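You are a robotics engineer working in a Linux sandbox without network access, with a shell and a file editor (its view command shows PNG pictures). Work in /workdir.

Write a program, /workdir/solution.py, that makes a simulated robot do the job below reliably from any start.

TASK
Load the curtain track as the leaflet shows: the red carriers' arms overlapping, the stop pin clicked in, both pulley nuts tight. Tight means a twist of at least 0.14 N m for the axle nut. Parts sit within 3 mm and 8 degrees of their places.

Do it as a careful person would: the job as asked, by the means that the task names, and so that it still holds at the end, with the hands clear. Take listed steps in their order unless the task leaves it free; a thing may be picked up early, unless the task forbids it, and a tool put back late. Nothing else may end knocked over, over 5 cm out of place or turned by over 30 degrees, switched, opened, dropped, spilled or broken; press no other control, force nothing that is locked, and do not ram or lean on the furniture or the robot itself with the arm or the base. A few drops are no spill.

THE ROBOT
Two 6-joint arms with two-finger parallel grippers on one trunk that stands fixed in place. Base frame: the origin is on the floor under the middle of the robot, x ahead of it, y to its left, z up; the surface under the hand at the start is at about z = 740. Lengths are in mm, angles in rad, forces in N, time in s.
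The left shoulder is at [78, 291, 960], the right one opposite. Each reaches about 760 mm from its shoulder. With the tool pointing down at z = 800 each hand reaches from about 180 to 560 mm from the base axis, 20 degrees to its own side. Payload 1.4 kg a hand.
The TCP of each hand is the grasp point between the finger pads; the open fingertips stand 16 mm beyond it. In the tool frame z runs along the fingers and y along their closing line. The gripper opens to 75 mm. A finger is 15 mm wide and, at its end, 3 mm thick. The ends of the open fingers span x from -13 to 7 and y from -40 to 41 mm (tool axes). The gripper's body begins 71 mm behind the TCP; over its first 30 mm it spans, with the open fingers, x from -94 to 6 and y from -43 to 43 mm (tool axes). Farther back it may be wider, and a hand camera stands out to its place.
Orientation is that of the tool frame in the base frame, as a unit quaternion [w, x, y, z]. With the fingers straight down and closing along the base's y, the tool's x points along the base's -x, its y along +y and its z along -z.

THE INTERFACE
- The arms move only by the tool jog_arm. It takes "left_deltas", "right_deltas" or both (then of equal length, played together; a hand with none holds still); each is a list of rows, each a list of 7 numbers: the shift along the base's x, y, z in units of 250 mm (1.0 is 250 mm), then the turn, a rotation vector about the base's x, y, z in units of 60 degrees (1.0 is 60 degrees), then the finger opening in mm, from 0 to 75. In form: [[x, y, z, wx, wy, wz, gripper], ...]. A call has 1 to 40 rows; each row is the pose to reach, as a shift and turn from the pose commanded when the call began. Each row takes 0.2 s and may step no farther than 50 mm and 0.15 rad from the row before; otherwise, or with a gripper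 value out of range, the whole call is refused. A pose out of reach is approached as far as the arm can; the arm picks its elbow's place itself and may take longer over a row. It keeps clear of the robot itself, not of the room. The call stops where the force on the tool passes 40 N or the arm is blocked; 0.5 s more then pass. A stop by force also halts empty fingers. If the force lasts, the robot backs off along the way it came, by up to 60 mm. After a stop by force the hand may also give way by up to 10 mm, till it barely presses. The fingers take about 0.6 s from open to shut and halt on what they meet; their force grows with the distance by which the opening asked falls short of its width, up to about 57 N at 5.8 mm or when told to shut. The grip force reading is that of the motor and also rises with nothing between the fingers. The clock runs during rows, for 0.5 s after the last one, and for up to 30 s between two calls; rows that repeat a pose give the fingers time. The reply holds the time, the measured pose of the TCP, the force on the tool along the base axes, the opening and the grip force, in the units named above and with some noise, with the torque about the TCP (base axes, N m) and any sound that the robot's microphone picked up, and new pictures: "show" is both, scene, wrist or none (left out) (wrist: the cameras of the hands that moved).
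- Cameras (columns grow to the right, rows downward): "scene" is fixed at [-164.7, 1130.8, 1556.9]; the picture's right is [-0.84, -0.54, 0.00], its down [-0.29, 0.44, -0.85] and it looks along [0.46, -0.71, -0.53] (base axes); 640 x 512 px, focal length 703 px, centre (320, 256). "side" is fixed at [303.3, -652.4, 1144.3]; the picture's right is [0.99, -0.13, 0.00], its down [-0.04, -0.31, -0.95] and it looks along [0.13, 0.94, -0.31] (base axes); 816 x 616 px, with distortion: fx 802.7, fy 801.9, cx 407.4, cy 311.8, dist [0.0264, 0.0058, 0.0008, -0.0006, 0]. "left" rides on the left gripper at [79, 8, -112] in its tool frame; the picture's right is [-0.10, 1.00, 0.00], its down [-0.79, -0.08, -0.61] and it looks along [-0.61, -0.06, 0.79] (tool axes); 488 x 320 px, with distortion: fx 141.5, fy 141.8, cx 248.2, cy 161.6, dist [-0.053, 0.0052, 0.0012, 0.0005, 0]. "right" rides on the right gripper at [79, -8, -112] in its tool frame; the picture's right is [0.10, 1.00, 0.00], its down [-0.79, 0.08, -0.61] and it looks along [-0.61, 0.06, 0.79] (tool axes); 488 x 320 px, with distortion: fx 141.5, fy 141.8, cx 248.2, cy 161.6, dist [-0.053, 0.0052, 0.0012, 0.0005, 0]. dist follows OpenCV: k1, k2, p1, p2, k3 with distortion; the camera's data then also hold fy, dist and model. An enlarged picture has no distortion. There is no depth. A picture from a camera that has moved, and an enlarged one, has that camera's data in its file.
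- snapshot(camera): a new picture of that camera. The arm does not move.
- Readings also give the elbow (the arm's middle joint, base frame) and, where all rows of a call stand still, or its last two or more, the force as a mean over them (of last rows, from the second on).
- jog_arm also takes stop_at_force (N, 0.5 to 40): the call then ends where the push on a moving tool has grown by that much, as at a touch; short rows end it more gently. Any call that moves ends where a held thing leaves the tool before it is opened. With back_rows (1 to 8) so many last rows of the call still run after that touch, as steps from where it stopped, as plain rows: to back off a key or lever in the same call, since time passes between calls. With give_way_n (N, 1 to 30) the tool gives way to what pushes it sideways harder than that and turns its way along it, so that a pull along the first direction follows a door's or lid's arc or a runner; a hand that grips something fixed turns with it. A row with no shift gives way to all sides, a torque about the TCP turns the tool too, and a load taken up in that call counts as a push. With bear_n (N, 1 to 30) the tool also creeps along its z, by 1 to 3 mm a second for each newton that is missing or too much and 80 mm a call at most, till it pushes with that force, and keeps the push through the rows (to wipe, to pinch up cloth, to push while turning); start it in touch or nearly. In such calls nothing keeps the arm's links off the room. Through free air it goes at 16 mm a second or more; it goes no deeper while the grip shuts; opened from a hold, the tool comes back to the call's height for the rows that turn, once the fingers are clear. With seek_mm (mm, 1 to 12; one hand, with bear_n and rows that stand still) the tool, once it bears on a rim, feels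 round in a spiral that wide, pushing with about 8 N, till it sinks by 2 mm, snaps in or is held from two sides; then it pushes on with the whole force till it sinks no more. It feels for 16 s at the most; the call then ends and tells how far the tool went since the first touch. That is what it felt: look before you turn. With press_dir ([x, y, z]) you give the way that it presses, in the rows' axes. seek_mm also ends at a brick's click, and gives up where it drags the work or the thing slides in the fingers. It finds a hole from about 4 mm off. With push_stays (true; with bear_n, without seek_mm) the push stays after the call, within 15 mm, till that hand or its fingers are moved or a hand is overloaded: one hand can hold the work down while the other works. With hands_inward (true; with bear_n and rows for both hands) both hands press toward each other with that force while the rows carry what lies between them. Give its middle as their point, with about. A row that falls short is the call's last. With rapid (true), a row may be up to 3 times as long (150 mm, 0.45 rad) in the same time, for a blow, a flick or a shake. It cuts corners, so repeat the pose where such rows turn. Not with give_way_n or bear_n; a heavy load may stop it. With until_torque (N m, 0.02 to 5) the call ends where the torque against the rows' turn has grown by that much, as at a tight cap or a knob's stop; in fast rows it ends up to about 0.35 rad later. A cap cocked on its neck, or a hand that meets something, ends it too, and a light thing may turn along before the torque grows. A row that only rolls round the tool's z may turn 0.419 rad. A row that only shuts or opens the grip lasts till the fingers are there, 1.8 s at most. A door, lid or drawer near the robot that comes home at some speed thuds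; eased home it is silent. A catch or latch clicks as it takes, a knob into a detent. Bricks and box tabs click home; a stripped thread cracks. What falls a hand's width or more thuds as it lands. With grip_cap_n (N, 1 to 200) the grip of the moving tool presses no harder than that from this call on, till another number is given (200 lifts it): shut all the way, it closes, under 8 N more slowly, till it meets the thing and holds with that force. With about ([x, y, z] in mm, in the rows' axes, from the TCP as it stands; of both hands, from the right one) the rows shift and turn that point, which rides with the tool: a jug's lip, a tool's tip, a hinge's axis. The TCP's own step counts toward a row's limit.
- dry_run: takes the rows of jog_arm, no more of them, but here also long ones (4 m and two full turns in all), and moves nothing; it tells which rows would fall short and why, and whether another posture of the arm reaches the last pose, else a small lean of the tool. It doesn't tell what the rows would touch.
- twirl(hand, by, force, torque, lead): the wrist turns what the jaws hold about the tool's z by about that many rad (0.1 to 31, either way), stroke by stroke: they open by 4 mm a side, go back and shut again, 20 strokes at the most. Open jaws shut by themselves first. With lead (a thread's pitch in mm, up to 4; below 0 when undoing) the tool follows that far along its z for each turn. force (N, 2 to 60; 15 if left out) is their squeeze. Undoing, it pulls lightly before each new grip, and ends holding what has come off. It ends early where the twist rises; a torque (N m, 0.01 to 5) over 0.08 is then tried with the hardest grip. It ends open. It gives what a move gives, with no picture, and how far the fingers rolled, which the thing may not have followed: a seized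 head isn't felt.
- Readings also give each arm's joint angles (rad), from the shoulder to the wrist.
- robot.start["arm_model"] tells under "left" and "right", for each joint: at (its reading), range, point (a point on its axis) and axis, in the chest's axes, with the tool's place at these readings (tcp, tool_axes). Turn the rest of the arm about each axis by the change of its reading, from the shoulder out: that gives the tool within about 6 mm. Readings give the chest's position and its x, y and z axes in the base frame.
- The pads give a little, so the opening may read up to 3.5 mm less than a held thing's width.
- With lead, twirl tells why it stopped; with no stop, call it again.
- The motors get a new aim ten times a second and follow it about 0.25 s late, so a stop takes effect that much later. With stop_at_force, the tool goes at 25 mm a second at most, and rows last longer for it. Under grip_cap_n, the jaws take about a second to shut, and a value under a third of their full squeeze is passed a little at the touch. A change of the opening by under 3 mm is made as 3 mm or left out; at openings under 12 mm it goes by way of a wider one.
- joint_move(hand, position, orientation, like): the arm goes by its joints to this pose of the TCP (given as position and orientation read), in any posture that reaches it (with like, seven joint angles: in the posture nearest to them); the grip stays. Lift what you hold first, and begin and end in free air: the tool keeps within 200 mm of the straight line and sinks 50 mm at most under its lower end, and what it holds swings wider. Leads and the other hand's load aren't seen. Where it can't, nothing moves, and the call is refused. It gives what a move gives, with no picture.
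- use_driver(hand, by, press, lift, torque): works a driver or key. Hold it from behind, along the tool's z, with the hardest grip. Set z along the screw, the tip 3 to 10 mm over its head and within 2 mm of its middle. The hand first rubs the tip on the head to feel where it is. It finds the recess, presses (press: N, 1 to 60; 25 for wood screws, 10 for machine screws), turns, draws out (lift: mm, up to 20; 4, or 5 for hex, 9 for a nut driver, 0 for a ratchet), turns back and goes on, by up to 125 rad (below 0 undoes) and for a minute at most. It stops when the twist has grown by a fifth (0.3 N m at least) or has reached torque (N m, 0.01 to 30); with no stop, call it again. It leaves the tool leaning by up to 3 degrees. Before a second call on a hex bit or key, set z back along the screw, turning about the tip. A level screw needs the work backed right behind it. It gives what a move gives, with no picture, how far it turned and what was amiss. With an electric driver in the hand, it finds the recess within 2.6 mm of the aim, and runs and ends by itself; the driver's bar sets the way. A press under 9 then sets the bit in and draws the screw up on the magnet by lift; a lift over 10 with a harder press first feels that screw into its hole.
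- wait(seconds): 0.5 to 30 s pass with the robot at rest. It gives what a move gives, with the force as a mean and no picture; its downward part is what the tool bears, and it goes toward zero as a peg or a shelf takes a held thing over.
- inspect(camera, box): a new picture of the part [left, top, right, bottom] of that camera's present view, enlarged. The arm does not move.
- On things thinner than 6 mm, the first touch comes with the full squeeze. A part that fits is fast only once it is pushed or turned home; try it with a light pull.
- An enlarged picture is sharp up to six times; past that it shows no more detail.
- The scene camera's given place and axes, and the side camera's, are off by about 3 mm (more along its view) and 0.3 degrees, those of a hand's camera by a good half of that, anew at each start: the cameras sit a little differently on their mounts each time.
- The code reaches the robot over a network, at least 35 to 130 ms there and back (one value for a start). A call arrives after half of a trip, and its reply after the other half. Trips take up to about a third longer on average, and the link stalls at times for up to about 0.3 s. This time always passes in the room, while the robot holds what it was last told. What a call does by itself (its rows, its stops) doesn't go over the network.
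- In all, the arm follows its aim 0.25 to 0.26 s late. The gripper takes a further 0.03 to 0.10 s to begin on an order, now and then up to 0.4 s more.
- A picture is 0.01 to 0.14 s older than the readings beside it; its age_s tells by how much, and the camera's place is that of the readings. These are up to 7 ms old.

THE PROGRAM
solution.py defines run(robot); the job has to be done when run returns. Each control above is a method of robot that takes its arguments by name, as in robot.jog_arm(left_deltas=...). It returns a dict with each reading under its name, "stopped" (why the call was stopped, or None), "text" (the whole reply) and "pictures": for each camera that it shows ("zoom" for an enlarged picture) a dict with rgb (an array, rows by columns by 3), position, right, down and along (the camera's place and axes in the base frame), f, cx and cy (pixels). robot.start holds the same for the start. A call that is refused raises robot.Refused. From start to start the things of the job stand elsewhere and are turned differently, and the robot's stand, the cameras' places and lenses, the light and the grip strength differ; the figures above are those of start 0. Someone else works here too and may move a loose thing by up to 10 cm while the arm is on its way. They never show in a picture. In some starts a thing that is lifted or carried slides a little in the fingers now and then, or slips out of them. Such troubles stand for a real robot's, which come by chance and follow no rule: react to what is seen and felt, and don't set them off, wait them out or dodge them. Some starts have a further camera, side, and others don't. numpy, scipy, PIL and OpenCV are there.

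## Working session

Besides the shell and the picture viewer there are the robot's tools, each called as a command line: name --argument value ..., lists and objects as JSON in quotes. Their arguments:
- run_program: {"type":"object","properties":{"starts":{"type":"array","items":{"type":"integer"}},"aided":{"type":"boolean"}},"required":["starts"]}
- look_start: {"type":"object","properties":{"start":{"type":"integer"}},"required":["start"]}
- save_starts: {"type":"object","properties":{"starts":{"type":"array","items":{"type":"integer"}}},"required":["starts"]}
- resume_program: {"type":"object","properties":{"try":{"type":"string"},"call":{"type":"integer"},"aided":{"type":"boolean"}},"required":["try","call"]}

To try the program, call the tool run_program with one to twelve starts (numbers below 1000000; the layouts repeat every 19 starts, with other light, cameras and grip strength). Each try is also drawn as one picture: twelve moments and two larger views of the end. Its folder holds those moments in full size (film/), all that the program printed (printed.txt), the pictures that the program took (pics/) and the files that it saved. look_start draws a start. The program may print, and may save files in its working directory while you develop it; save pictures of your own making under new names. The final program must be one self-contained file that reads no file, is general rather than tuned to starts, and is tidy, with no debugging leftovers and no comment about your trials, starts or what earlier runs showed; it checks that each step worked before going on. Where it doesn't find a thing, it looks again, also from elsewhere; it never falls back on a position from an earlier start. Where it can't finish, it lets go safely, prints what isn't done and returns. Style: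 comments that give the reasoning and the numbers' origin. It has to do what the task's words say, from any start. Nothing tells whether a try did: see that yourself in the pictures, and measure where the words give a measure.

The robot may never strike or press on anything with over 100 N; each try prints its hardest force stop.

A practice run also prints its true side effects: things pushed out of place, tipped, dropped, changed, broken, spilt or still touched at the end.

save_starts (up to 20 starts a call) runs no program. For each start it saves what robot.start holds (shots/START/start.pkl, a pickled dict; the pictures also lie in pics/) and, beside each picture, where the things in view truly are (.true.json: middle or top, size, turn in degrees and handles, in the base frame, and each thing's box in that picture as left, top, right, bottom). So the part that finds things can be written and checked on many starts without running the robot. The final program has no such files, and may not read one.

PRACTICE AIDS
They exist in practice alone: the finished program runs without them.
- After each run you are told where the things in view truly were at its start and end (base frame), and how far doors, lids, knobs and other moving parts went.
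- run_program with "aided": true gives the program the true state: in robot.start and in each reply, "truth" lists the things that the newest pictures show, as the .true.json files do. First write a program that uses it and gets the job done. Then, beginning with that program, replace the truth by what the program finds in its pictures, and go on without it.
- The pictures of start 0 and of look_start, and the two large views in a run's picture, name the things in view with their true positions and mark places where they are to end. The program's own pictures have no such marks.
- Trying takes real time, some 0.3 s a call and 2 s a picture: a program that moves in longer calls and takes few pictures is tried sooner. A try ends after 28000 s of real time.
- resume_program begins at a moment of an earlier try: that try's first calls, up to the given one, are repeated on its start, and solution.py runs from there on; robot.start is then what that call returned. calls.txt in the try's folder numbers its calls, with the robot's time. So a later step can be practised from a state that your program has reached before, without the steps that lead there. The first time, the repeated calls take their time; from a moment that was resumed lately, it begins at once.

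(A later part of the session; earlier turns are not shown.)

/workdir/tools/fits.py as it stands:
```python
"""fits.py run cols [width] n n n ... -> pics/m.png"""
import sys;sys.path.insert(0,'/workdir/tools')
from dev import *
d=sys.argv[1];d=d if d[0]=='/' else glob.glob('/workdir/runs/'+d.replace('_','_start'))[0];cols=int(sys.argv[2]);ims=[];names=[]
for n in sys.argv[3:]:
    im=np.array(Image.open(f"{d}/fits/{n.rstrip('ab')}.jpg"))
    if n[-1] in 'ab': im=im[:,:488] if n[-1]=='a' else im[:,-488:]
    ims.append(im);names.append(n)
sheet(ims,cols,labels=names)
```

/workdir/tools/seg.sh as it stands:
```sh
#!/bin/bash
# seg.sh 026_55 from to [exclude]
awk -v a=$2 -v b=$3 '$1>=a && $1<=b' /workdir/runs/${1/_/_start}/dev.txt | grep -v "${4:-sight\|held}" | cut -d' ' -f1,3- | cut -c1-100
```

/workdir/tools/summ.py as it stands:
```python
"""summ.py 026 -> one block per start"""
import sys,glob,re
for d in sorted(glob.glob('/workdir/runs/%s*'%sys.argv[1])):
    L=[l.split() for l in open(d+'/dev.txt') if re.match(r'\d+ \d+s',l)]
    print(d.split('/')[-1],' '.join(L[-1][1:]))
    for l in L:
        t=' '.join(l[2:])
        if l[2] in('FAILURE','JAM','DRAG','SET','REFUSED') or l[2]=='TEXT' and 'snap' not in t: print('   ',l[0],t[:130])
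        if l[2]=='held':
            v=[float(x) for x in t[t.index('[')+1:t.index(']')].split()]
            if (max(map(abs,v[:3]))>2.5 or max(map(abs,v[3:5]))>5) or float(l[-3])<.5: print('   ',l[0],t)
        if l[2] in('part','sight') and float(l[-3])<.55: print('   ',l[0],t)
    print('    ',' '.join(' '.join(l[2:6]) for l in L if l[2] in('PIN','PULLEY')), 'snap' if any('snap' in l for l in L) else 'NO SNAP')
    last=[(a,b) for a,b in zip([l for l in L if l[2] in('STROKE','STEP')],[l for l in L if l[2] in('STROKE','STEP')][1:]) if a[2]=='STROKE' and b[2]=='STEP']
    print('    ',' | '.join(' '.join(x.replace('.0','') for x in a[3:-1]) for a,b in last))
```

run_program --starts '[58,72,75,78,80,83,87,88,89,93]'

```text
start 58: the program ran to its end; ended at 1685 s after 1324 calls; force stops 0; side effects: none; picture: runs/029_start58/film.png
truly, at the start (base frame, mm): curtain glider middle [520.0, 177.0, 767.0], turned -106.0 degrees; curtain glider middle [375.0, 124.0, 767.0], turned -105.0 degrees; curtain glider middle [389.0, 55.0, 767.0], turned -76.0 degrees; curtain glider middle [408.0, -43.0, 767.0], turned -120.0 degrees; master carrier middle [375.0, 223.0, 767.0], turned -99.0 degrees; master carrier middle [540.0, 262.0, 767.0], turned 119.0 degrees; curtain glider middle [471.0, 139.0, 767.0], turned -72.0 degrees; curtain glider middle [552.0, 21.0, 767.0], turned -123.0 degrees; curtain glider middle [453.0, 18.0, 767.0], turned -102.0 degrees; curtain glider middle [506.0, -35.0, 767.0], turned -103.0 degrees; cord pulley middle [529.0, 397.0, 747.0], turned -100.0 degrees; cord pulley middle [534.0, 502.0, 747.0], turned -73.0 degrees; stop pin middle [602.0, -130.0, 763.0], turned -90.0 degrees; axle nut middle [406.0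, 340.0, 747.0], turned -171.0 degrees; axle nut middle [421.0, 460.0, 747.0], turned 167.0 degrees
truly, at the end (base frame, mm): curtain glider middle [576.0, 389.0, 808.0], turned -90.0 degrees; curtain glider middle [578.0, 328.0, 808.0], turned -91.0 degrees; curtain glider middle [577.0, 298.0, 808.0], turned -91.0 degrees; curtain glider middle [577.0, 85.0, 808.0], turned -88.0 degrees; master carrier middle [577.0, 248.0, 808.0], turned -91.0 degrees; master carrier middle [578.0, 226.0, 808.0], turned 89.0 degrees; curtain glider middle [576.0, 358.0, 808.0], turned -90.0 degrees; curtain glider middle [576.0, 177.0, 808.0], turned -91.0 degrees; curtain glider middle [577.0, 147.0, 808.0], turned -90.0 degrees; curtain glider middle [577.0, 116.0, 808.0], turned -90.0 degrees; cord pulley middle [630.0, 85.0, 788.0], turned -97.0 degrees; cord pulley middle [629.0, 375.0, 788.0], turned -67.0 degrees; stop pin middle [577.0, 66.0, 793.0], turned -30.0 degrees; axle nut middle [629.0, 85.0, 803.0], turned 174.0 degrees; axle nut middle [629.0, 375.0, 803.0], turned 158.0 degrees
axle nut 1: a nut is no longer where it was
The curtain track is loaded.

start 72: the program ran to its end; ended at 1713 s after 1438 calls; force stops 0; side effects: none; picture: runs/029_start72/film.png
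truly, at the start (base frame, mm): curtain glider middle [377.0, 166.0, 767.0], turned -65.0 degrees; curtain glider middle [372.0, 78.0, 767.0], turned -96.0 degrees; curtain glider middle [399.0, -4.0, 767.0], turned -79.0 degrees; curtain glider middle [516.0, -127.0, 767.0], turned -77.0 degrees; master carrier middle [413.0, 257.0, 767.0], turned -89.0 degrees; master carrier middle [531.0, 227.0, 767.0], turned 88.0 degrees; curtain glider middle [432.0, 141.0, 767.0], turned -118.0 degrees; curtain glider middle [491.0, 50.0, 767.0], turned -80.0 degrees; curtain glider middle [557.0, -53.0, 767.0], turned -107.0 degrees; curtain glider middle [456.0, -10.0, 767.0], turned -68.0 degrees; cord pulley middle [518.0, 385.0, 747.0], turned -98.0 degrees; cord pulley middle [505.0, 504.0, 747.0], turned -59.0 degrees; stop pin middle [602.0, -130.0, 763.0], turned -90.0 degrees; axle nut middle [371.0, 337.0, 747.0], turned -146.0 degrees; axle nut middle [404.0, 536.0, 747.0], turned -163.0 degrees
truly, at the end (base frame, mm): curtain glider middle [577.0, 389.0, 808.0], turned -89.0 degrees; curtain glider middle [577.0, 327.0, 808.0], turned -90.0 degrees; curtain glider middle [577.0, 177.0, 808.0], turned -90.0 degrees; curtain glider middle [577.0, 84.0, 808.0], turned -91.0 degrees; master carrier middle [576.0, 247.0, 808.0], turned -91.0 degrees; master carrier middle [577.0, 226.0, 808.0], turned 89.0 degrees; curtain glider middle [576.0, 358.0, 808.0], turned -89.0 degrees; curtain glider middle [577.0, 297.0, 808.0], turned -92.0 degrees; curtain glider middle [578.0, 115.0, 808.0], turned -92.0 degrees; curtain glider middle [577.0, 145.0, 808.0], turned -91.0 degrees; cord pulley middle [630.0, 85.0, 788.0], turned -96.0 degrees; cord pulley middle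 [630.0, 375.0, 788.0], turned -69.0 degrees; stop pin middle [577.0, 66.0, 794.0], turned -32.0 degrees; axle nut middle [629.0, 85.0, 803.0], turned -159.0 degrees; axle nut middle [629.0, 375.0, 803.0], turned 168.0 degrees
The curtain track is loaded.

start 75: the program ran to its end; ended at 1497 s after 1260 calls; force stops 0; side effects: none; picture: runs/029_start75/film.png
truly, at the start (base frame, mm): curtain glider middle [506.0, 207.0, 767.0], turned -89.0 degrees; curtain glider middle [522.0, -28.0, 767.0], turned -110.0 degrees; curtain glider middle [405.0, 87.0, 767.0], turned -93.0 degrees; curtain glider middle [528.0, 53.0, 767.0], turned -86.0 degrees; master carrier middle [366.0, 257.0, 767.0], turned -93.0 degrees; master carrier middle [476.0, 278.0, 767.0], turned 67.0 degrees; curtain glider middle [460.0, 131.0, 767.0], turned -125.0 degrees; curtain glider middle [382.0, 165.0, 767.0], turned -97.0 degrees; curtain glider middle [450.0, 50.0, 767.0], turned -95.0 degrees; curtain glider middle [518.0, -118.0, 767.0], turned -94.0 degrees; cord pulley middle [485.0, 383.0, 747.0], turned -90.0 degrees; cord pulley middle [606.0, 534.0, 747.0], turned -59.0 degrees; stop pin middle [602.0, -130.0, 763.0], turned -90.0 degrees; axle nut middle [374.0, 353.0, 747.0], turned -157.0 degrees; axle nut middle [416.0, 408.0, 747.0], turned -179.0 degrees
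truly, at the end (base frame, mm): curtain glider middle [576.0, 388.0, 808.0], turned -90.0 degrees; curtain glider middle [576.0, 115.0, 808.0], turned -91.0 degrees; curtain glider middle [578.0, 297.0, 808.0], turned -90.0 degrees; curtain glider middle [576.0, 177.0, 808.0], turned -90.0 degrees; master carrier middle [578.0, 247.0, 808.0], turned -90.0 degrees; master carrier middle [577.0, 226.0, 808.0], turned 89.0 degrees; curtain glider middle [577.0, 328.0, 808.0], turned -89.0 degrees; curtain glider middle [577.0, 358.0, 808.0], turned -91.0 degrees; curtain glider middle [577.0, 147.0, 808.0], turned -89.0 degrees; curtain glider middle [578.0, 85.0, 808.0], turned -91.0 degrees; cord pulley middle [630.0, 85.0, 788.0], turned -108.0 degrees; cord pulley middle [629.0, 375.0, 788.0], turned -77.0 degrees; stop pin middle [577.0, 66.0, 793.0], turned -40.0 degrees; axle nut middle [629.0, 85.0, 803.0], turned 177.0 degrees; axle nut middle [629.0, 375.0, 803.0], turned 164.0 degrees
The curtain track is loaded.

start 78: the program ran to its end; ended at 1707 s after 1380 calls; force stops 0; side effects: none; picture: runs/029_start78/film.png
truly, at the start (base frame, mm): curtain glider middle [429.0, 137.0, 767.0], turned -82.0 degrees; curtain glider middle [532.0, 101.0, 767.0], turned -109.0 degrees; curtain glider middle [381.0, 26.0, 767.0], turned -105.0 degrees; curtain glider middle [448.0, -150.0, 767.0], turned -112.0 degrees; master carrier middle [396.0, 274.0, 767.0], turned -98.0 degrees; master carrier middle [493.0, 264.0, 767.0], turned 90.0 degrees; curtain glider middle [508.0, 161.0, 767.0], turned -95.0 degrees; curtain glider middle [549.0, 18.0, 767.0], turned -79.0 degrees; curtain glider middle [456.0, -13.0, 767.0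], turned -84.0 degrees; curtain glider middle [564.0, -76.0, 767.0], turned -109.0 degrees; cord pulley middle [565.0, 432.0, 747.0], turned -79.0 degrees; cord pulley middle [491.0, 412.0, 747.0], turned -68.0 degrees; stop pin middle [602.0, -130.0, 763.0], turned -90.0 degrees; axle nut middle [385.0, 395.0, 747.0], turned 164.0 degrees; axle nut middle [375.0, 471.0, 747.0], turned -161.0 degrees
truly, at the end (base frame, mm): curtain glider middle [576.0, 358.0, 808.0], turned -91.0 degrees; curtain glider middle [577.0, 328.0, 808.0], turned -90.0 degrees; curtain glider middle [577.0, 297.0, 808.0], turned -91.0 degrees; curtain glider middle [577.0, 84.0, 808.0], turned -90.0 degrees; master carrier middle [578.0, 247.0, 808.0], turned -90.0 degrees; master carrier middle [578.0, 227.0, 808.0], turned 89.0 degrees; curtain glider middle [577.0, 388.0, 808.0], turned -91.0 degrees; curtain glider middle [577.0, 177.0, 808.0], turned -90.0 degrees; curtain glider middle [577.0, 146.0, 808.0], turned -91.0 degrees; curtain glider middle [576.0, 115.0, 808.0], turned -90.0 degrees; cord pulley middle [629.0, 375.0, 788.0], turned -19.0 degrees; cord pulley middle [630.0, 85.0, 788.0], turned -87.0 degrees; stop pin middle [577.0, 66.0, 793.0], turned -38.0 degrees; axle nut middle [629.0, 85.0, 803.0], turned 133.0 degrees; axle nut middle [629.0, 375.0, 803.0], turned 163.0 degrees
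pulley 2: a pulley is no longer where it was
axle nut 2: the left arm was stopped: stopped in row 5 (left hand): the held thing left the tool; the commanded pose is now the measured one
The curtain track is loaded.

start 80: the program ran to its end; ended at 1782 s after 1540 calls; force stops 0; side effects: none; picture: runs/029_start80/film.png
truly, at the start (base frame, mm): curtain glider middle [418.0, 207.0, 767.0], turned -78.0 degrees; curtain glider middle [397.0, 81.0, 767.0], turned -70.0 degrees; curtain glider middle [393.0, -4.0, 767.0], turned -117.0 degrees; curtain glider middle [518.0, -4.0, 767.0], turned -74.0 degrees; master carrier middle [503.0, 393.0, 767.0], turned -78.0 degrees; master carrier middle [528.0, 204.0, 767.0], turned 69.0 degrees; curtain glider middle [493.0, 281.0, 767.0], turned -78.0 degrees; curtain glider middle [547.0, 88.0, 767.0], turned -58.0 degrees; curtain glider middle [470.0, -22.0, 767.0], turned -85.0 degrees; curtain glider middle [546.0, -144.0, 767.0], turned -112.0 degrees; cord pulley middle [617.0, 415.0, 747.0], turned -94.0 degrees; cord pulley middle [412.0, 496.0, 747.0], turned -53.0 degrees; stop pin middle [602.0, -130.0, 763.0], turned -90.0 degrees; axle nut middle [368.0, 352.0, 747.0], turned 179.0 degrees; axle nut middle [385.0, 408.0, 747.0], turned 177.0 degrees
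truly, at the end (base frame, mm): curtain glider middle [576.0, 358.0, 808.0], turned -90.0 degrees; curtain glider middle [577.0, 297.0, 808.0], turned -91.0 degrees; curtain glider middle [577.0, 178.0, 808.0], turned -90.0 degrees; curtain glider middle [576.0, 146.0, 808.0], turned -89.0 degrees; master carrier middle [577.0, 247.0, 808.0], turned -90.0 degrees; master carrier middle [578.0, 227.0, 808.0], turned 90.0 degrees; curtain glider middle [576.0, 389.0, 808.0], turned -89.0 degrees; curtain glider middle [577.0, 328.0, 808.0], turned -90.0 degrees; curtain glider middle [578.0, 115.0, 808.0], turned -90.0 degrees; curtain glider middle [577.0, 85.0, 808.0], turned -90.0 degrees; cord pulley middle [630.0, 85.0, 788.0], turned -16.0 degrees; cord pulley middle [629.0, 375.0, 788.0], turned -69.0 degrees; stop pin middle [577.0, 66.0, 794.0], turned -33.0 degrees; axle nut middle [629.0, 85.0, 803.0], turned 159.0 degrees; axle nut middle [629.0, 375.0, 803.0], turned 166.0 degrees
pulley 2: the left arm was stopped: stopped in row 16 (left hand): the held thing left the tool; the commanded pose is now the measured one
pulley 2: the left arm was stopped: stopped in row 6 (left hand): the held thing left the tool; the commanded pose is now the measured one
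The curtain track is loaded.

start 83: the program ran to its end; ended at 1806 s after 1500 calls; force stops 0; side effects: none; picture: runs/029_start83/film.png
truly, at the start (base frame, mm): curtain glider middle [414.0, 141.0, 767.0], turned -109.0 degrees; curtain glider middle [367.0, 59.0, 767.0], turned -86.0 degrees; curtain glider middle [528.0, 19.0, 767.0], turned -118.0 degrees; curtain glider middle [466.0, -156.0, 767.0], turned -72.0 degrees; master carrier middle [533.0, 238.0, 767.0], turned -122.0 degrees; master carrier middle [430.0, 247.0, 767.0], turned 92.0 degrees; curtain glider middle [508.0, 158.0, 767.0], turned -67.0 degrees; curtain glider middle [419.0, 74.0, 767.0], turned -91.0 degrees; curtain glider middle [491.0, 74.0, 767.0], turned -66.0 degrees; curtain glider middle [564.0, -60.0, 767.0], turned -60.0 degrees; cord pulley middle [510.0, 388.0, 747.0], turned -82.0 degrees; cord pulley middle [497.0, 530.0, 747.0], turned -73.0 degrees; stop pin middle [602.0, -130.0, 763.0], turned -90.0 degrees; axle nut middle [424.0, 370.0, 747.0], turned -152.0 degrees; axle nut middle [400.0, 424.0, 747.0], turned 171.0 degrees
truly, at the end (base frame, mm): curtain glider middle [576.0, 358.0, 808.0], turned -90.0 degrees; curtain glider middle [577.0, 178.0, 808.0], turned -90.0 degrees; curtain glider middle [577.0, 146.0, 808.0], turned -90.0 degrees; curtain glider middle [577.0, 84.0, 808.0], turned -90.0 degrees; master carrier middle [578.0, 247.0, 808.0], turned -90.0 degrees; master carrier middle [578.0, 227.0, 808.0], turned 90.0 degrees; curtain glider middle [577.0, 389.0, 808.0], turned -93.0 degrees; curtain glider middle [578.0, 327.0, 808.0], turned -91.0 degrees; curtain glider middle [578.0, 297.0, 808.0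], turned -90.0 degrees; curtain glider middle [577.0, 115.0, 808.0], turned -91.0 degrees; cord pulley middle [629.0, 84.0, 788.0], turned -112.0 degrees; cord pulley middle [629.0, 375.0, 788.0], turned -98.0 degrees; stop pin middle [577.0, 66.0, 794.0], turned -35.0 degrees; axle nut middle [629.0, 85.0, 803.0], turned 177.0 degrees; axle nut middle [629.0, 375.0, 803.0], turned 162.0 degrees
stop pin: the pin did not pass the slot
stop pin: the pin did not pass the slot
The curtain track is loaded.

start 87: the program ran to its end; ended at 1560 s after 1314 calls; force stops 0; side effects: none; picture: runs/029_start87/film.png
truly, at the start (base frame, mm): curtain glider middle [431.0, 220.0, 767.0], turned -95.0 degrees; curtain glider middle [371.0, 209.0, 767.0], turned -103.0 degrees; curtain glider middle [526.0, 86.0, 767.0], turned -109.0 degrees; curtain glider middle [363.0, 61.0, 767.0], turned -95.0 degrees; master carrier middle [420.0, 321.0, 767.0], turned -79.0 degrees; master carrier middle [484.0, 280.0, 767.0], turned 83.0 degrees; curtain glider middle [435.0, 131.0, 767.0], turned -78.0 degrees; curtain glider middle [544.0, 12.0, 767.0], turned -111.0 degrees; curtain glider middle [604.0, -4.0, 767.0], turned -102.0 degrees; curtain glider middle [474.0, -81.0, 767.0], turned -103.0 degrees; cord pulley middle [490.0, 420.0, 747.0], turned -68.0 degrees; cord pulley middle [583.0, 554.0, 747.0], turned -114.0 degrees; stop pin middle [602.0, -130.0, 763.0], turned -90.0 degrees; axle nut middle [366.0, 382.0, 747.0], turned -175.0 degrees; axle nut middle [503.0, 556.0, 747.0], turned -146.0 degrees
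truly, at the end (base frame, mm): curtain glider middle [576.0, 389.0, 808.0], turned -90.0 degrees; curtain glider middle [576.0, 359.0, 808.0], turned -89.0 degrees; curtain glider middle [576.0, 297.0, 808.0], turned -90.0 degrees; curtain glider middle [577.0, 177.0, 808.0], turned -91.0 degrees; master carrier middle [578.0, 247.0, 808.0], turned -90.0 degrees; master carrier middle [577.0, 226.0, 808.0], turned 89.0 degrees; curtain glider middle [577.0, 327.0, 808.0], turned -90.0 degrees; curtain glider middle [577.0, 146.0, 808.0], turned -91.0 degrees; curtain glider middle [576.0, 115.0, 808.0], turned -91.0 degrees; curtain glider middle [576.0, 84.0, 808.0], turned -91.0 degrees; cord pulley middle [630.0, 85.0, 788.0], turned -91.0 degrees; cord pulley middle [629.0, 375.0, 788.0], turned -123.0 degrees; stop pin middle [577.0, 66.0, 793.0], turned -33.0 degrees; axle nut middle [629.0, 85.0, 803.0], turned 155.0 degrees; axle nut middle [629.0, 375.0, 803.0], turned -166.0 degrees
The curtain track is loaded.

start 88: the program ran to its end; ended at 1524 s after 1328 calls; force stops 0; side effects: none; picture: runs/029_start88/film.png
truly, at the start (base frame, mm): curtain glider middle [450.0, 252.0, 767.0], turned -73.0 degrees; curtain glider middle [376.0, 124.0, 767.0], turned -80.0 degrees; curtain glider middle [424.0, 2.0, 767.0], turned -112.0 degrees; curtain glider middle [438.0, -145.0, 767.0], turned -82.0 degrees; master carrier middle [393.0, 295.0, 767.0], turned -102.0 degrees; master carrier middle [530.0, 206.0, 767.0], turned 72.0 degrees; curtain glider middle [426.0, 176.0, 767.0], turned -114.0 degrees; curtain glider middle [476.0, 80.0, 767.0], turned -116.0 degrees; curtain glider middle [532.0, 28.0, 767.0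], turned -86.0 degrees; curtain glider middle [524.0, -118.0, 767.0], turned -58.0 degrees; cord pulley middle [553.0, 444.0, 747.0], turned -76.0 degrees; cord pulley middle [499.0, 522.0, 747.0], turned -62.0 degrees; stop pin middle [602.0, -130.0, 763.0], turned -90.0 degrees; axle nut middle [374.0, 372.0, 747.0], turned -180.0 degrees; axle nut middle [400.0, 464.0, 747.0], turned -171.0 degrees
truly, at the end (base frame, mm): curtain glider middle [577.0, 390.0, 808.0], turned -90.0 degrees; curtain glider middle [577.0, 328.0, 808.0], turned -89.0 degrees; curtain glider middle [578.0, 146.0, 808.0], turned -91.0 degrees; curtain glider middle [576.0, 86.0, 808.0], turned -90.0 degrees; master carrier middle [577.0, 247.0, 808.0], turned -90.0 degrees; master carrier middle [578.0, 226.0, 808.0], turned 90.0 degrees; curtain glider middle [576.0, 358.0, 808.0], turned -91.0 degrees; curtain glider middle [578.0, 297.0, 808.0], turned -90.0 degrees; curtain glider middle [578.0, 177.0, 808.0], turned -90.0 degrees; curtain glider middle [576.0, 116.0, 808.0], turned -91.0 degrees; cord pulley middle [630.0, 85.0, 788.0], turned -63.0 degrees; cord pulley middle [629.0, 376.0, 788.0], turned -77.0 degrees; stop pin middle [577.0, 66.0, 793.0], turned -34.0 degrees; axle nut middle [629.0, 85.0, 803.0], turned 143.0 degrees; axle nut middle [629.0, 375.0, 803.0], turned 172.0 degrees
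runner 7 (a glider): the glider caught on the track's mouth
The curtain track is loaded.

start 89: the program ran to its end; ended at 991 s after 789 calls; force stops 0; side effects: none; picture: runs/029_start89/film.png
truly, at the start (base frame, mm): curtain glider middle [384.0, 162.0, 767.0], turned -110.0 degrees; curtain glider middle [416.0, 55.0, 767.0], turned -105.0 degrees; curtain glider middle [401.0, 1.0, 767.0], turned -85.0 degrees; curtain glider middle [533.0, -60.0, 767.0], turned -61.0 degrees; master carrier middle [373.0, 317.0, 767.0], turned -105.0 degrees; master carrier middle [523.0, 245.0, 767.0], turned 102.0 degrees; curtain glider middle [429.0, 276.0, 767.0], turned -69.0 degrees; curtain glider middle [467.0, 150.0, 767.0], turned -81.0 degrees; curtain glider middle [482.0, 21.0, 767.0], turned -55.0 degrees; curtain glider middle [519.0, -112.0, 767.0], turned -81.0 degrees; cord pulley middle [522.0, 412.0, 747.0], turned -122.0 degrees; cord pulley middle [593.0, 538.0, 747.0], turned -114.0 degrees; stop pin middle [602.0, -130.0, 763.0], turned -90.0 degrees; axle nut middle [413.0, 396.0, 747.0], turned 152.0 degrees; axle nut middle [387.0, 516.0, 747.0], turned -171.0 degrees
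truly, at the end (base frame, mm): curtain glider middle [514.0, 53.0, 749.0], turned -88.0 degrees; curtain glider middle [577.0, 327.0, 808.0], turned -89.0 degrees; curtain glider middle [578.0, 177.0, 808.0], turned -89.0 degrees; curtain glider middle [576.0, 146.0, 808.0], turned -90.0 degrees; master carrier middle [578.0, 247.0, 808.0], turned -90.0 degrees; master carrier middle [578.0, 227.0, 808.0], turned 89.0 degrees; curtain glider middle [576.0, 389.0, 808.0], turned -90.0 degrees; curtain glider middle [576.0, 359.0, 808.0], turned -89.0 degrees; curtain glider middle [578.0, 297.0, 808.0], turned -89.0 degrees; curtain glider middle [578.0, 115.0, 808.0], turned -90.0 degrees; cord pulley middle [522.0, 412.0, 747.0], turned -122.0 degrees; cord pulley middle [593.0, 538.0, 747.0], turned -114.0 degrees; stop pin middle [602.0, -130.0, 763.0], turned -90.0 degrees; axle nut middle [413.0, 396.0, 747.0], turned 152.0 degrees; axle nut middle [387.0, 516.0, 747.0], turned -171.0 degrees
runner 2 (a glider): the left arm was stopped: stopped in row 10 (left hand): the held thing left the tool; the commanded pose is now the measured one
runner 10 (a glider): no glider is to be seen
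runner 10 (a glider): no glider is to be seen
runner 10 (a glider): no glider is to be seen
runner 10 (a glider): no glider is to be seen
runner 10 (a glider): no glider is to be seen
Not done: runner 10 (a glider), stop pin, runners' places behind the pin, pulley 1, pulley 2, axle nut 1, axle nut 2, last check of the runners' places

start 93: the program ran to its end; ended at 1719 s after 1518 calls; force stops 0; side effects: none; picture: runs/029_start93/film.png
truly, at the start (base frame, mm): curtain glider middle [380.0, 208.0, 767.0], turned -71.0 degrees; curtain glider middle [402.0, 105.0, 767.0], turned -95.0 degrees; curtain glider middle [388.0, 32.0, 767.0], turned -110.0 degrees; curtain glider middle [406.0, -82.0, 767.0], turned -84.0 degrees; master carrier middle [394.0, 285.0, 767.0], turned -93.0 degrees; master carrier middle [482.0, 286.0, 767.0], turned 115.0 degrees; curtain glider middle [455.0, 179.0, 767.0], turned -95.0 degrees; curtain glider middle [525.0, 153.0, 767.0], turned -97.0 degrees; curtain glider middle [572.0, 0.0, 767.0], turned -109.0 degrees; curtain glider middle [469.0, -45.0, 767.0], turned -78.0 degrees; cord pulley middle [483.0, 448.0, 747.0], turned -51.0 degrees; cord pulley middle [450.0, 562.0, 747.0], turned -56.0 degrees; stop pin middle [602.0, -80.0, 763.0], turned -90.0 degrees; axle nut middle [372.0, 464.0, 747.0], turned 175.0 degrees; axle nut middle [388.0, 532.0, 747.0], turned -170.0 degrees
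truly, at the end (base frame, mm): curtain glider middle [576.0, 439.0, 808.0], turned -90.0 degrees; curtain glider middle [578.0, 348.0, 808.0], turned -90.0 degrees; curtain glider middle [577.0, 228.0, 808.0], turned -90.0 degrees; curtain glider middle [578.0, 136.0, 808.0], turned -89.0 degrees; master carrier middle [577.0, 298.0, 808.0], turned -90.0 degrees; master carrier middle [578.0, 277.0, 808.0], turned 90.0 degrees; curtain glider middle [576.0, 408.0, 808.0], turned -90.0 degrees; curtain glider middle [576.0, 378.0, 808.0], turned -90.0 degrees; curtain glider middle [577.0, 198.0, 808.0], turned -90.0 degrees; curtain glider middle [576.0, 166.0, 808.0], turned -89.0 degrees; cord pulley middle [629.0, 135.0, 788.0], turned -57.0 degrees; cord pulley middle [629.0, 426.0, 788.0], turned -67.0 degrees; stop pin middle [577.0, 116.0, 793.0], turned -62.0 degrees; axle nut middle [629.0, 135.0, 803.0], turned 128.0 degrees; axle nut middle [629.0, 425.0, 803.0], turned 171.0 degrees
runner 4 (a glider): the left arm was stopped: stopped in row 7 (left hand): the held thing left the tool; the commanded pose is now the measured one
The curtain track is loaded.
```

```bash
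cd /workdir && cp solution.py /tmp/solution_029.py; cp -r src /tmp/src_029; python tools/summ.py 029 | grep -v "TEXT\|SET DOWN\|JAM" | cut -c1-100 | sed 's/END real.*//; s/PULLEY[^s]*//' | uniq -f1; tools/seg.sh 029_80 0 2000 | grep -B14 -A1 FAILURE | cut -c1-70 | head -50
```

```text
029_start58 1685s 
    731 part [1.8 0.1 0.0 0.0 0.0 0.0] 0.01 114 #355
    731 FAILURE a nut is no longer where it was
     PIN [0.0 21.1 33.0] snap
     [4 3 6 6 18 19 18 13 15 20 34 31] | [21 23 23 39 20 22 35]
029_start72 1712s 
    188 held [-0.3 3.3 -0.9 4.1 0.1 -0.2] 0.71 195 #64
    896 sight left [1.5 -8.0 2.1 0.5 -0.0 0.0] 0.49 568 #404
    896 sight left [1.6 -7.9 2.2 0.6 -0.1 0.1] 0.50 565 #405
    1116 sight left [2.3 -6.9 1.3 0.2 -0.1 0.3] 0.49 309 #464
    1116 sight left [2.3 -6.9 1.3 0.3 -0.1 0.4] 0.49 309 #465
     PIN [0.0 21.0 33.6] snap
     [2 3 8 5 7 15 21 26 22 42] | [13 8 29 27]
029_start75 1497s 
    962 sight left [0.8 -4.1 2.9 0.1 -0.1 0.4] 0.41 501 #431
     PIN [-0.0 21.1 32.9] snap
     [4 2 7 2 8 10 13 20 26 33] | [5 -1 6 9 12 20 24 28 34]
029_start78 1707s 
    114 held [0.2 -2.9 -0.7 -3.7 0.2 0.2] 0.73 192 #52
    418 held [-0.2 -2.7 0.3 -3.5 0.1 0.2] 0.81 194 #200
    725 part [10.5 6.2 0.2 0.0 0.1 -0.7] 0.02 231 #354
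    725 FAILURE a pulley is no longer where it was
    995 FAILURE the left arm was stopped: stopped in row 5 (left hand): the held thing left the tool
    1081 sight left [2.6 -5.0 1.8 -0.3 0.0 -0.9] 0.29 462 #465
     PIN [-0.1 21.1 33.0] snap
     [8 0 4 3 8 16 15 18 24 29 47] | [5 7 6 8 6 14 25 22 17 40 40]
029_start80 1782s 
    173 held [-0.3 -2.6 -0.3 -3.3 0.0 0.4] 0.76 193 #60
    455 held [-0.2 2.6 -0.4 3.3 -0.0 -0.2] 0.80 197 #196
    826 DRAG -45 [-15.3 26.6 0.0] 9.81
    856 FAILURE the left arm was stopped: stopped in row 16 (left hand): the held thing left the too
    891 FAILURE the left arm was stopped: stopped in row 6 (left hand): the held thing left the tool
     PIN [-0.1 21.0 33.2] snap
     [7 5 8 7 12 17 16 16 21 48 32] | [6 5 6 7 9 6 22 22 27 39]
029_start83 1806s 
    743 FAILURE the pin did not pass the slot
     PIN [0.0 21.0 33.3] snap
     [2 4 2 3 12 14 15 25 24 26 42] | [11 12 13 17 28 29]
029_start87 1560s 
     PIN [0.1 21.0 32.9] snap
     [3 2 4 14 14 9 14 20 20 29 25 25 13 9 28] | [32 28]
029_start88 1524s 
    395 held [-0.5 -3.6 0.1 -4.6 0.6 0.3] 0.81 193 #194
    405 FAILURE the glider caught on the track's mouth
     PIN [0.1 21.0 33.1] snap
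     [7 2 2 3 9 10 18 26 23 33] | [15 24 21 28 20 14 25 29]
029_start89 991s 
    118 FAILURE the left arm was stopped: stopped in row 10 (left hand): the held thing left the too
    696 FAILURE no glider is to be seen
      NO SNAP
     
029_start93 1719s 
    341 FAILURE the left arm was stopped: stopped in row 7 (left hand): the held thing left the tool
    490 held [0.0 -4.1 -0.9 -5.2 -0.2 -0.3] 0.78 328 #198
     PIN [0.3 21.1 32.7] snap
     [1 5 6 3 5 1 4 3 8 8 12 16 24 26 30] | [4 5 7 3 8 14 13 14 24 33 33]
```

```bash
cd /workdir && for a in "80 840 858" "80 880 893" "83 728 760" "89 105 119" "93 333 342" "78 985 996"; do set -- $a; echo "== $1"; tools/seg.sh 029_$1 $2 $3 "sight\|held \[\|TEXT" | cut -c1-60 | sed 's/\] \[.*/]/; s/  */ /g' | tr '\n' ';'; echo; done;  python tools/fits.py 029_72 2 404a 404b 464a 464b
```

```text
== 80
841 part [0.4 -1.9 -0.4 -0.0 0.1 -2.4] 0.81 147 #365;841 TAKE left pulley [613.3 422.1 739.7] -0.98 -0.33 9.00 3.;842 move 4 [-0.2 -0.1 -2.0];843 move 6 [-1.1 -0.6 -1.0];845 part [0.5 -1.0 -0.7 -0.0 0.2 1.4] 0.71 217 #367;846 move 2 [0.2 0.2 1.5];846 aim 0 [0.2 0.2 1.5];847 move 5 [-1.8 -0.4 -0.8];849 part [-0.1 1.4 -0.5 -0.0 0.0 -0.1] 0.66 343 #368;850 aim 1 [0.4 0.2 0.4];851 fingers 0 44.80 ;852 move 6 [0.7 0.1 -0.7];854 AT [30.7 389.7 67.5];854 SET DOWN [505.4 419.5 740.0] 119.99 ;856 FAILURE the left arm was stopped: stopped in row 16 (lef;858 fingers 0 0.00 ;
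== 80
880 spot 6 [522.1 417.0 739.5] 5.33 2.38 0.82 ;880 TAKE left pulley [522.1 417.0 740.0] 5.33 5.88 16.00 6.0;881 move 10 [-0.4 0.5 -2.0];883 part [-0.1 -0.3 -0.5 -0.0 0.2 2.1] 0.85 257 #378;884 move 3 [0.3 0.6 0.9];885 move 5 [-2.5 0.0 -2.3];887 part [1.0 -0.4 0.1 0.2 0.2 -0.1] 0.78 389 #380;888 aim 1 [-0.2 0.2 -0.3];889 fingers 0 44.80 ;891 FAILURE the left arm was stopped: stopped in row 6 (left;893 fingers 0 0.00 ;
== 83
728 move 11 [2.1 -2.2 1.9];730 AT [2.6 11.8 75.1];731 move 4 [-0.6 -1.7 0.5];734 aim 3 [0.5 -0.1 0.2];736 AT [-0.3 15.1 62.1];737 move 3 [0.1 -2.2 0.3];738 aim 1 [0.2 -0.1 2.3];740 AT [0.6 16.9 58.3];741 move 4 [0.6 -1.2 8.2];743 AT [1.1 17.0 56.7];743 FAILURE the pin did not pass the slot ;746 fingers 0 18.90 ;748 AT [1.1 17.1 56.6];749 move 3 [-0.5 -0.4 -2.6];750 move 4 [-0.6 0.1 -3.7];752 AT [-1.3 15.1 69.9];753 move 3 [-1.7 -0.3 -0.0];754 aim 1 [-0.2 -0.7 1.2];756 AT [0.1 13.7 63.1];757 move 3 [1.5 -1.9 2.0];759 aim 2 [0.2 -0.5 2.2];
== 89
105 move 11 [0.7 -0.2 1.4];107 part [-0.9 -0.3 1.1 -0.2 0.3 -0.1] 0.86 177 #42;108 move 2 [-1.5 0.8 -3.4];109 move 4 [-2.7 1.0 -2.4];111 part [-0.7 0.2 0.4 -0.0 0.1 -0.2] 0.77 231 #44;112 aim 1 [1.5 -0.3 0.8];113 fingers 0 19.10 ;114 move 6 [1.0 -0.7 0.2];116 AT [-192.2 117.0 71.2];118 FAILURE the left arm was stopped: stopped in row 10 (lef;
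== 93
333 move 4 [-0.5 0.3 -1.0];335 part [-0.8 -0.1 0.5 -0.0 0.2 0.0] 0.79 231 #126;335 aim 0 [-0.5 0.3 -1.0];336 fingers 0 19.10 ;337 move 6 [0.2 -0.5 0.5];339 AT [-174.4 9.7 70.5];341 FAILURE the left arm was stopped: stopped in row 7 (left;
== 78
986 part [0.0 0.4 -0.1 -0.1 0.1 0.3] 0.89 116 #436;987 move 2 [-1.8 -0.3 -2.0];988 move 4 [-1.3 -0.5 -1.8];990 part [0.4 -0.4 -0.2 -0.0 0.1 -2.2] 0.80 164 #438;992 aim 2 [-0.5 -0.1 -0.1];993 fingers 0 25.10 ;995 FAILURE the left arm was stopped: stopped in row 5 (left;
```

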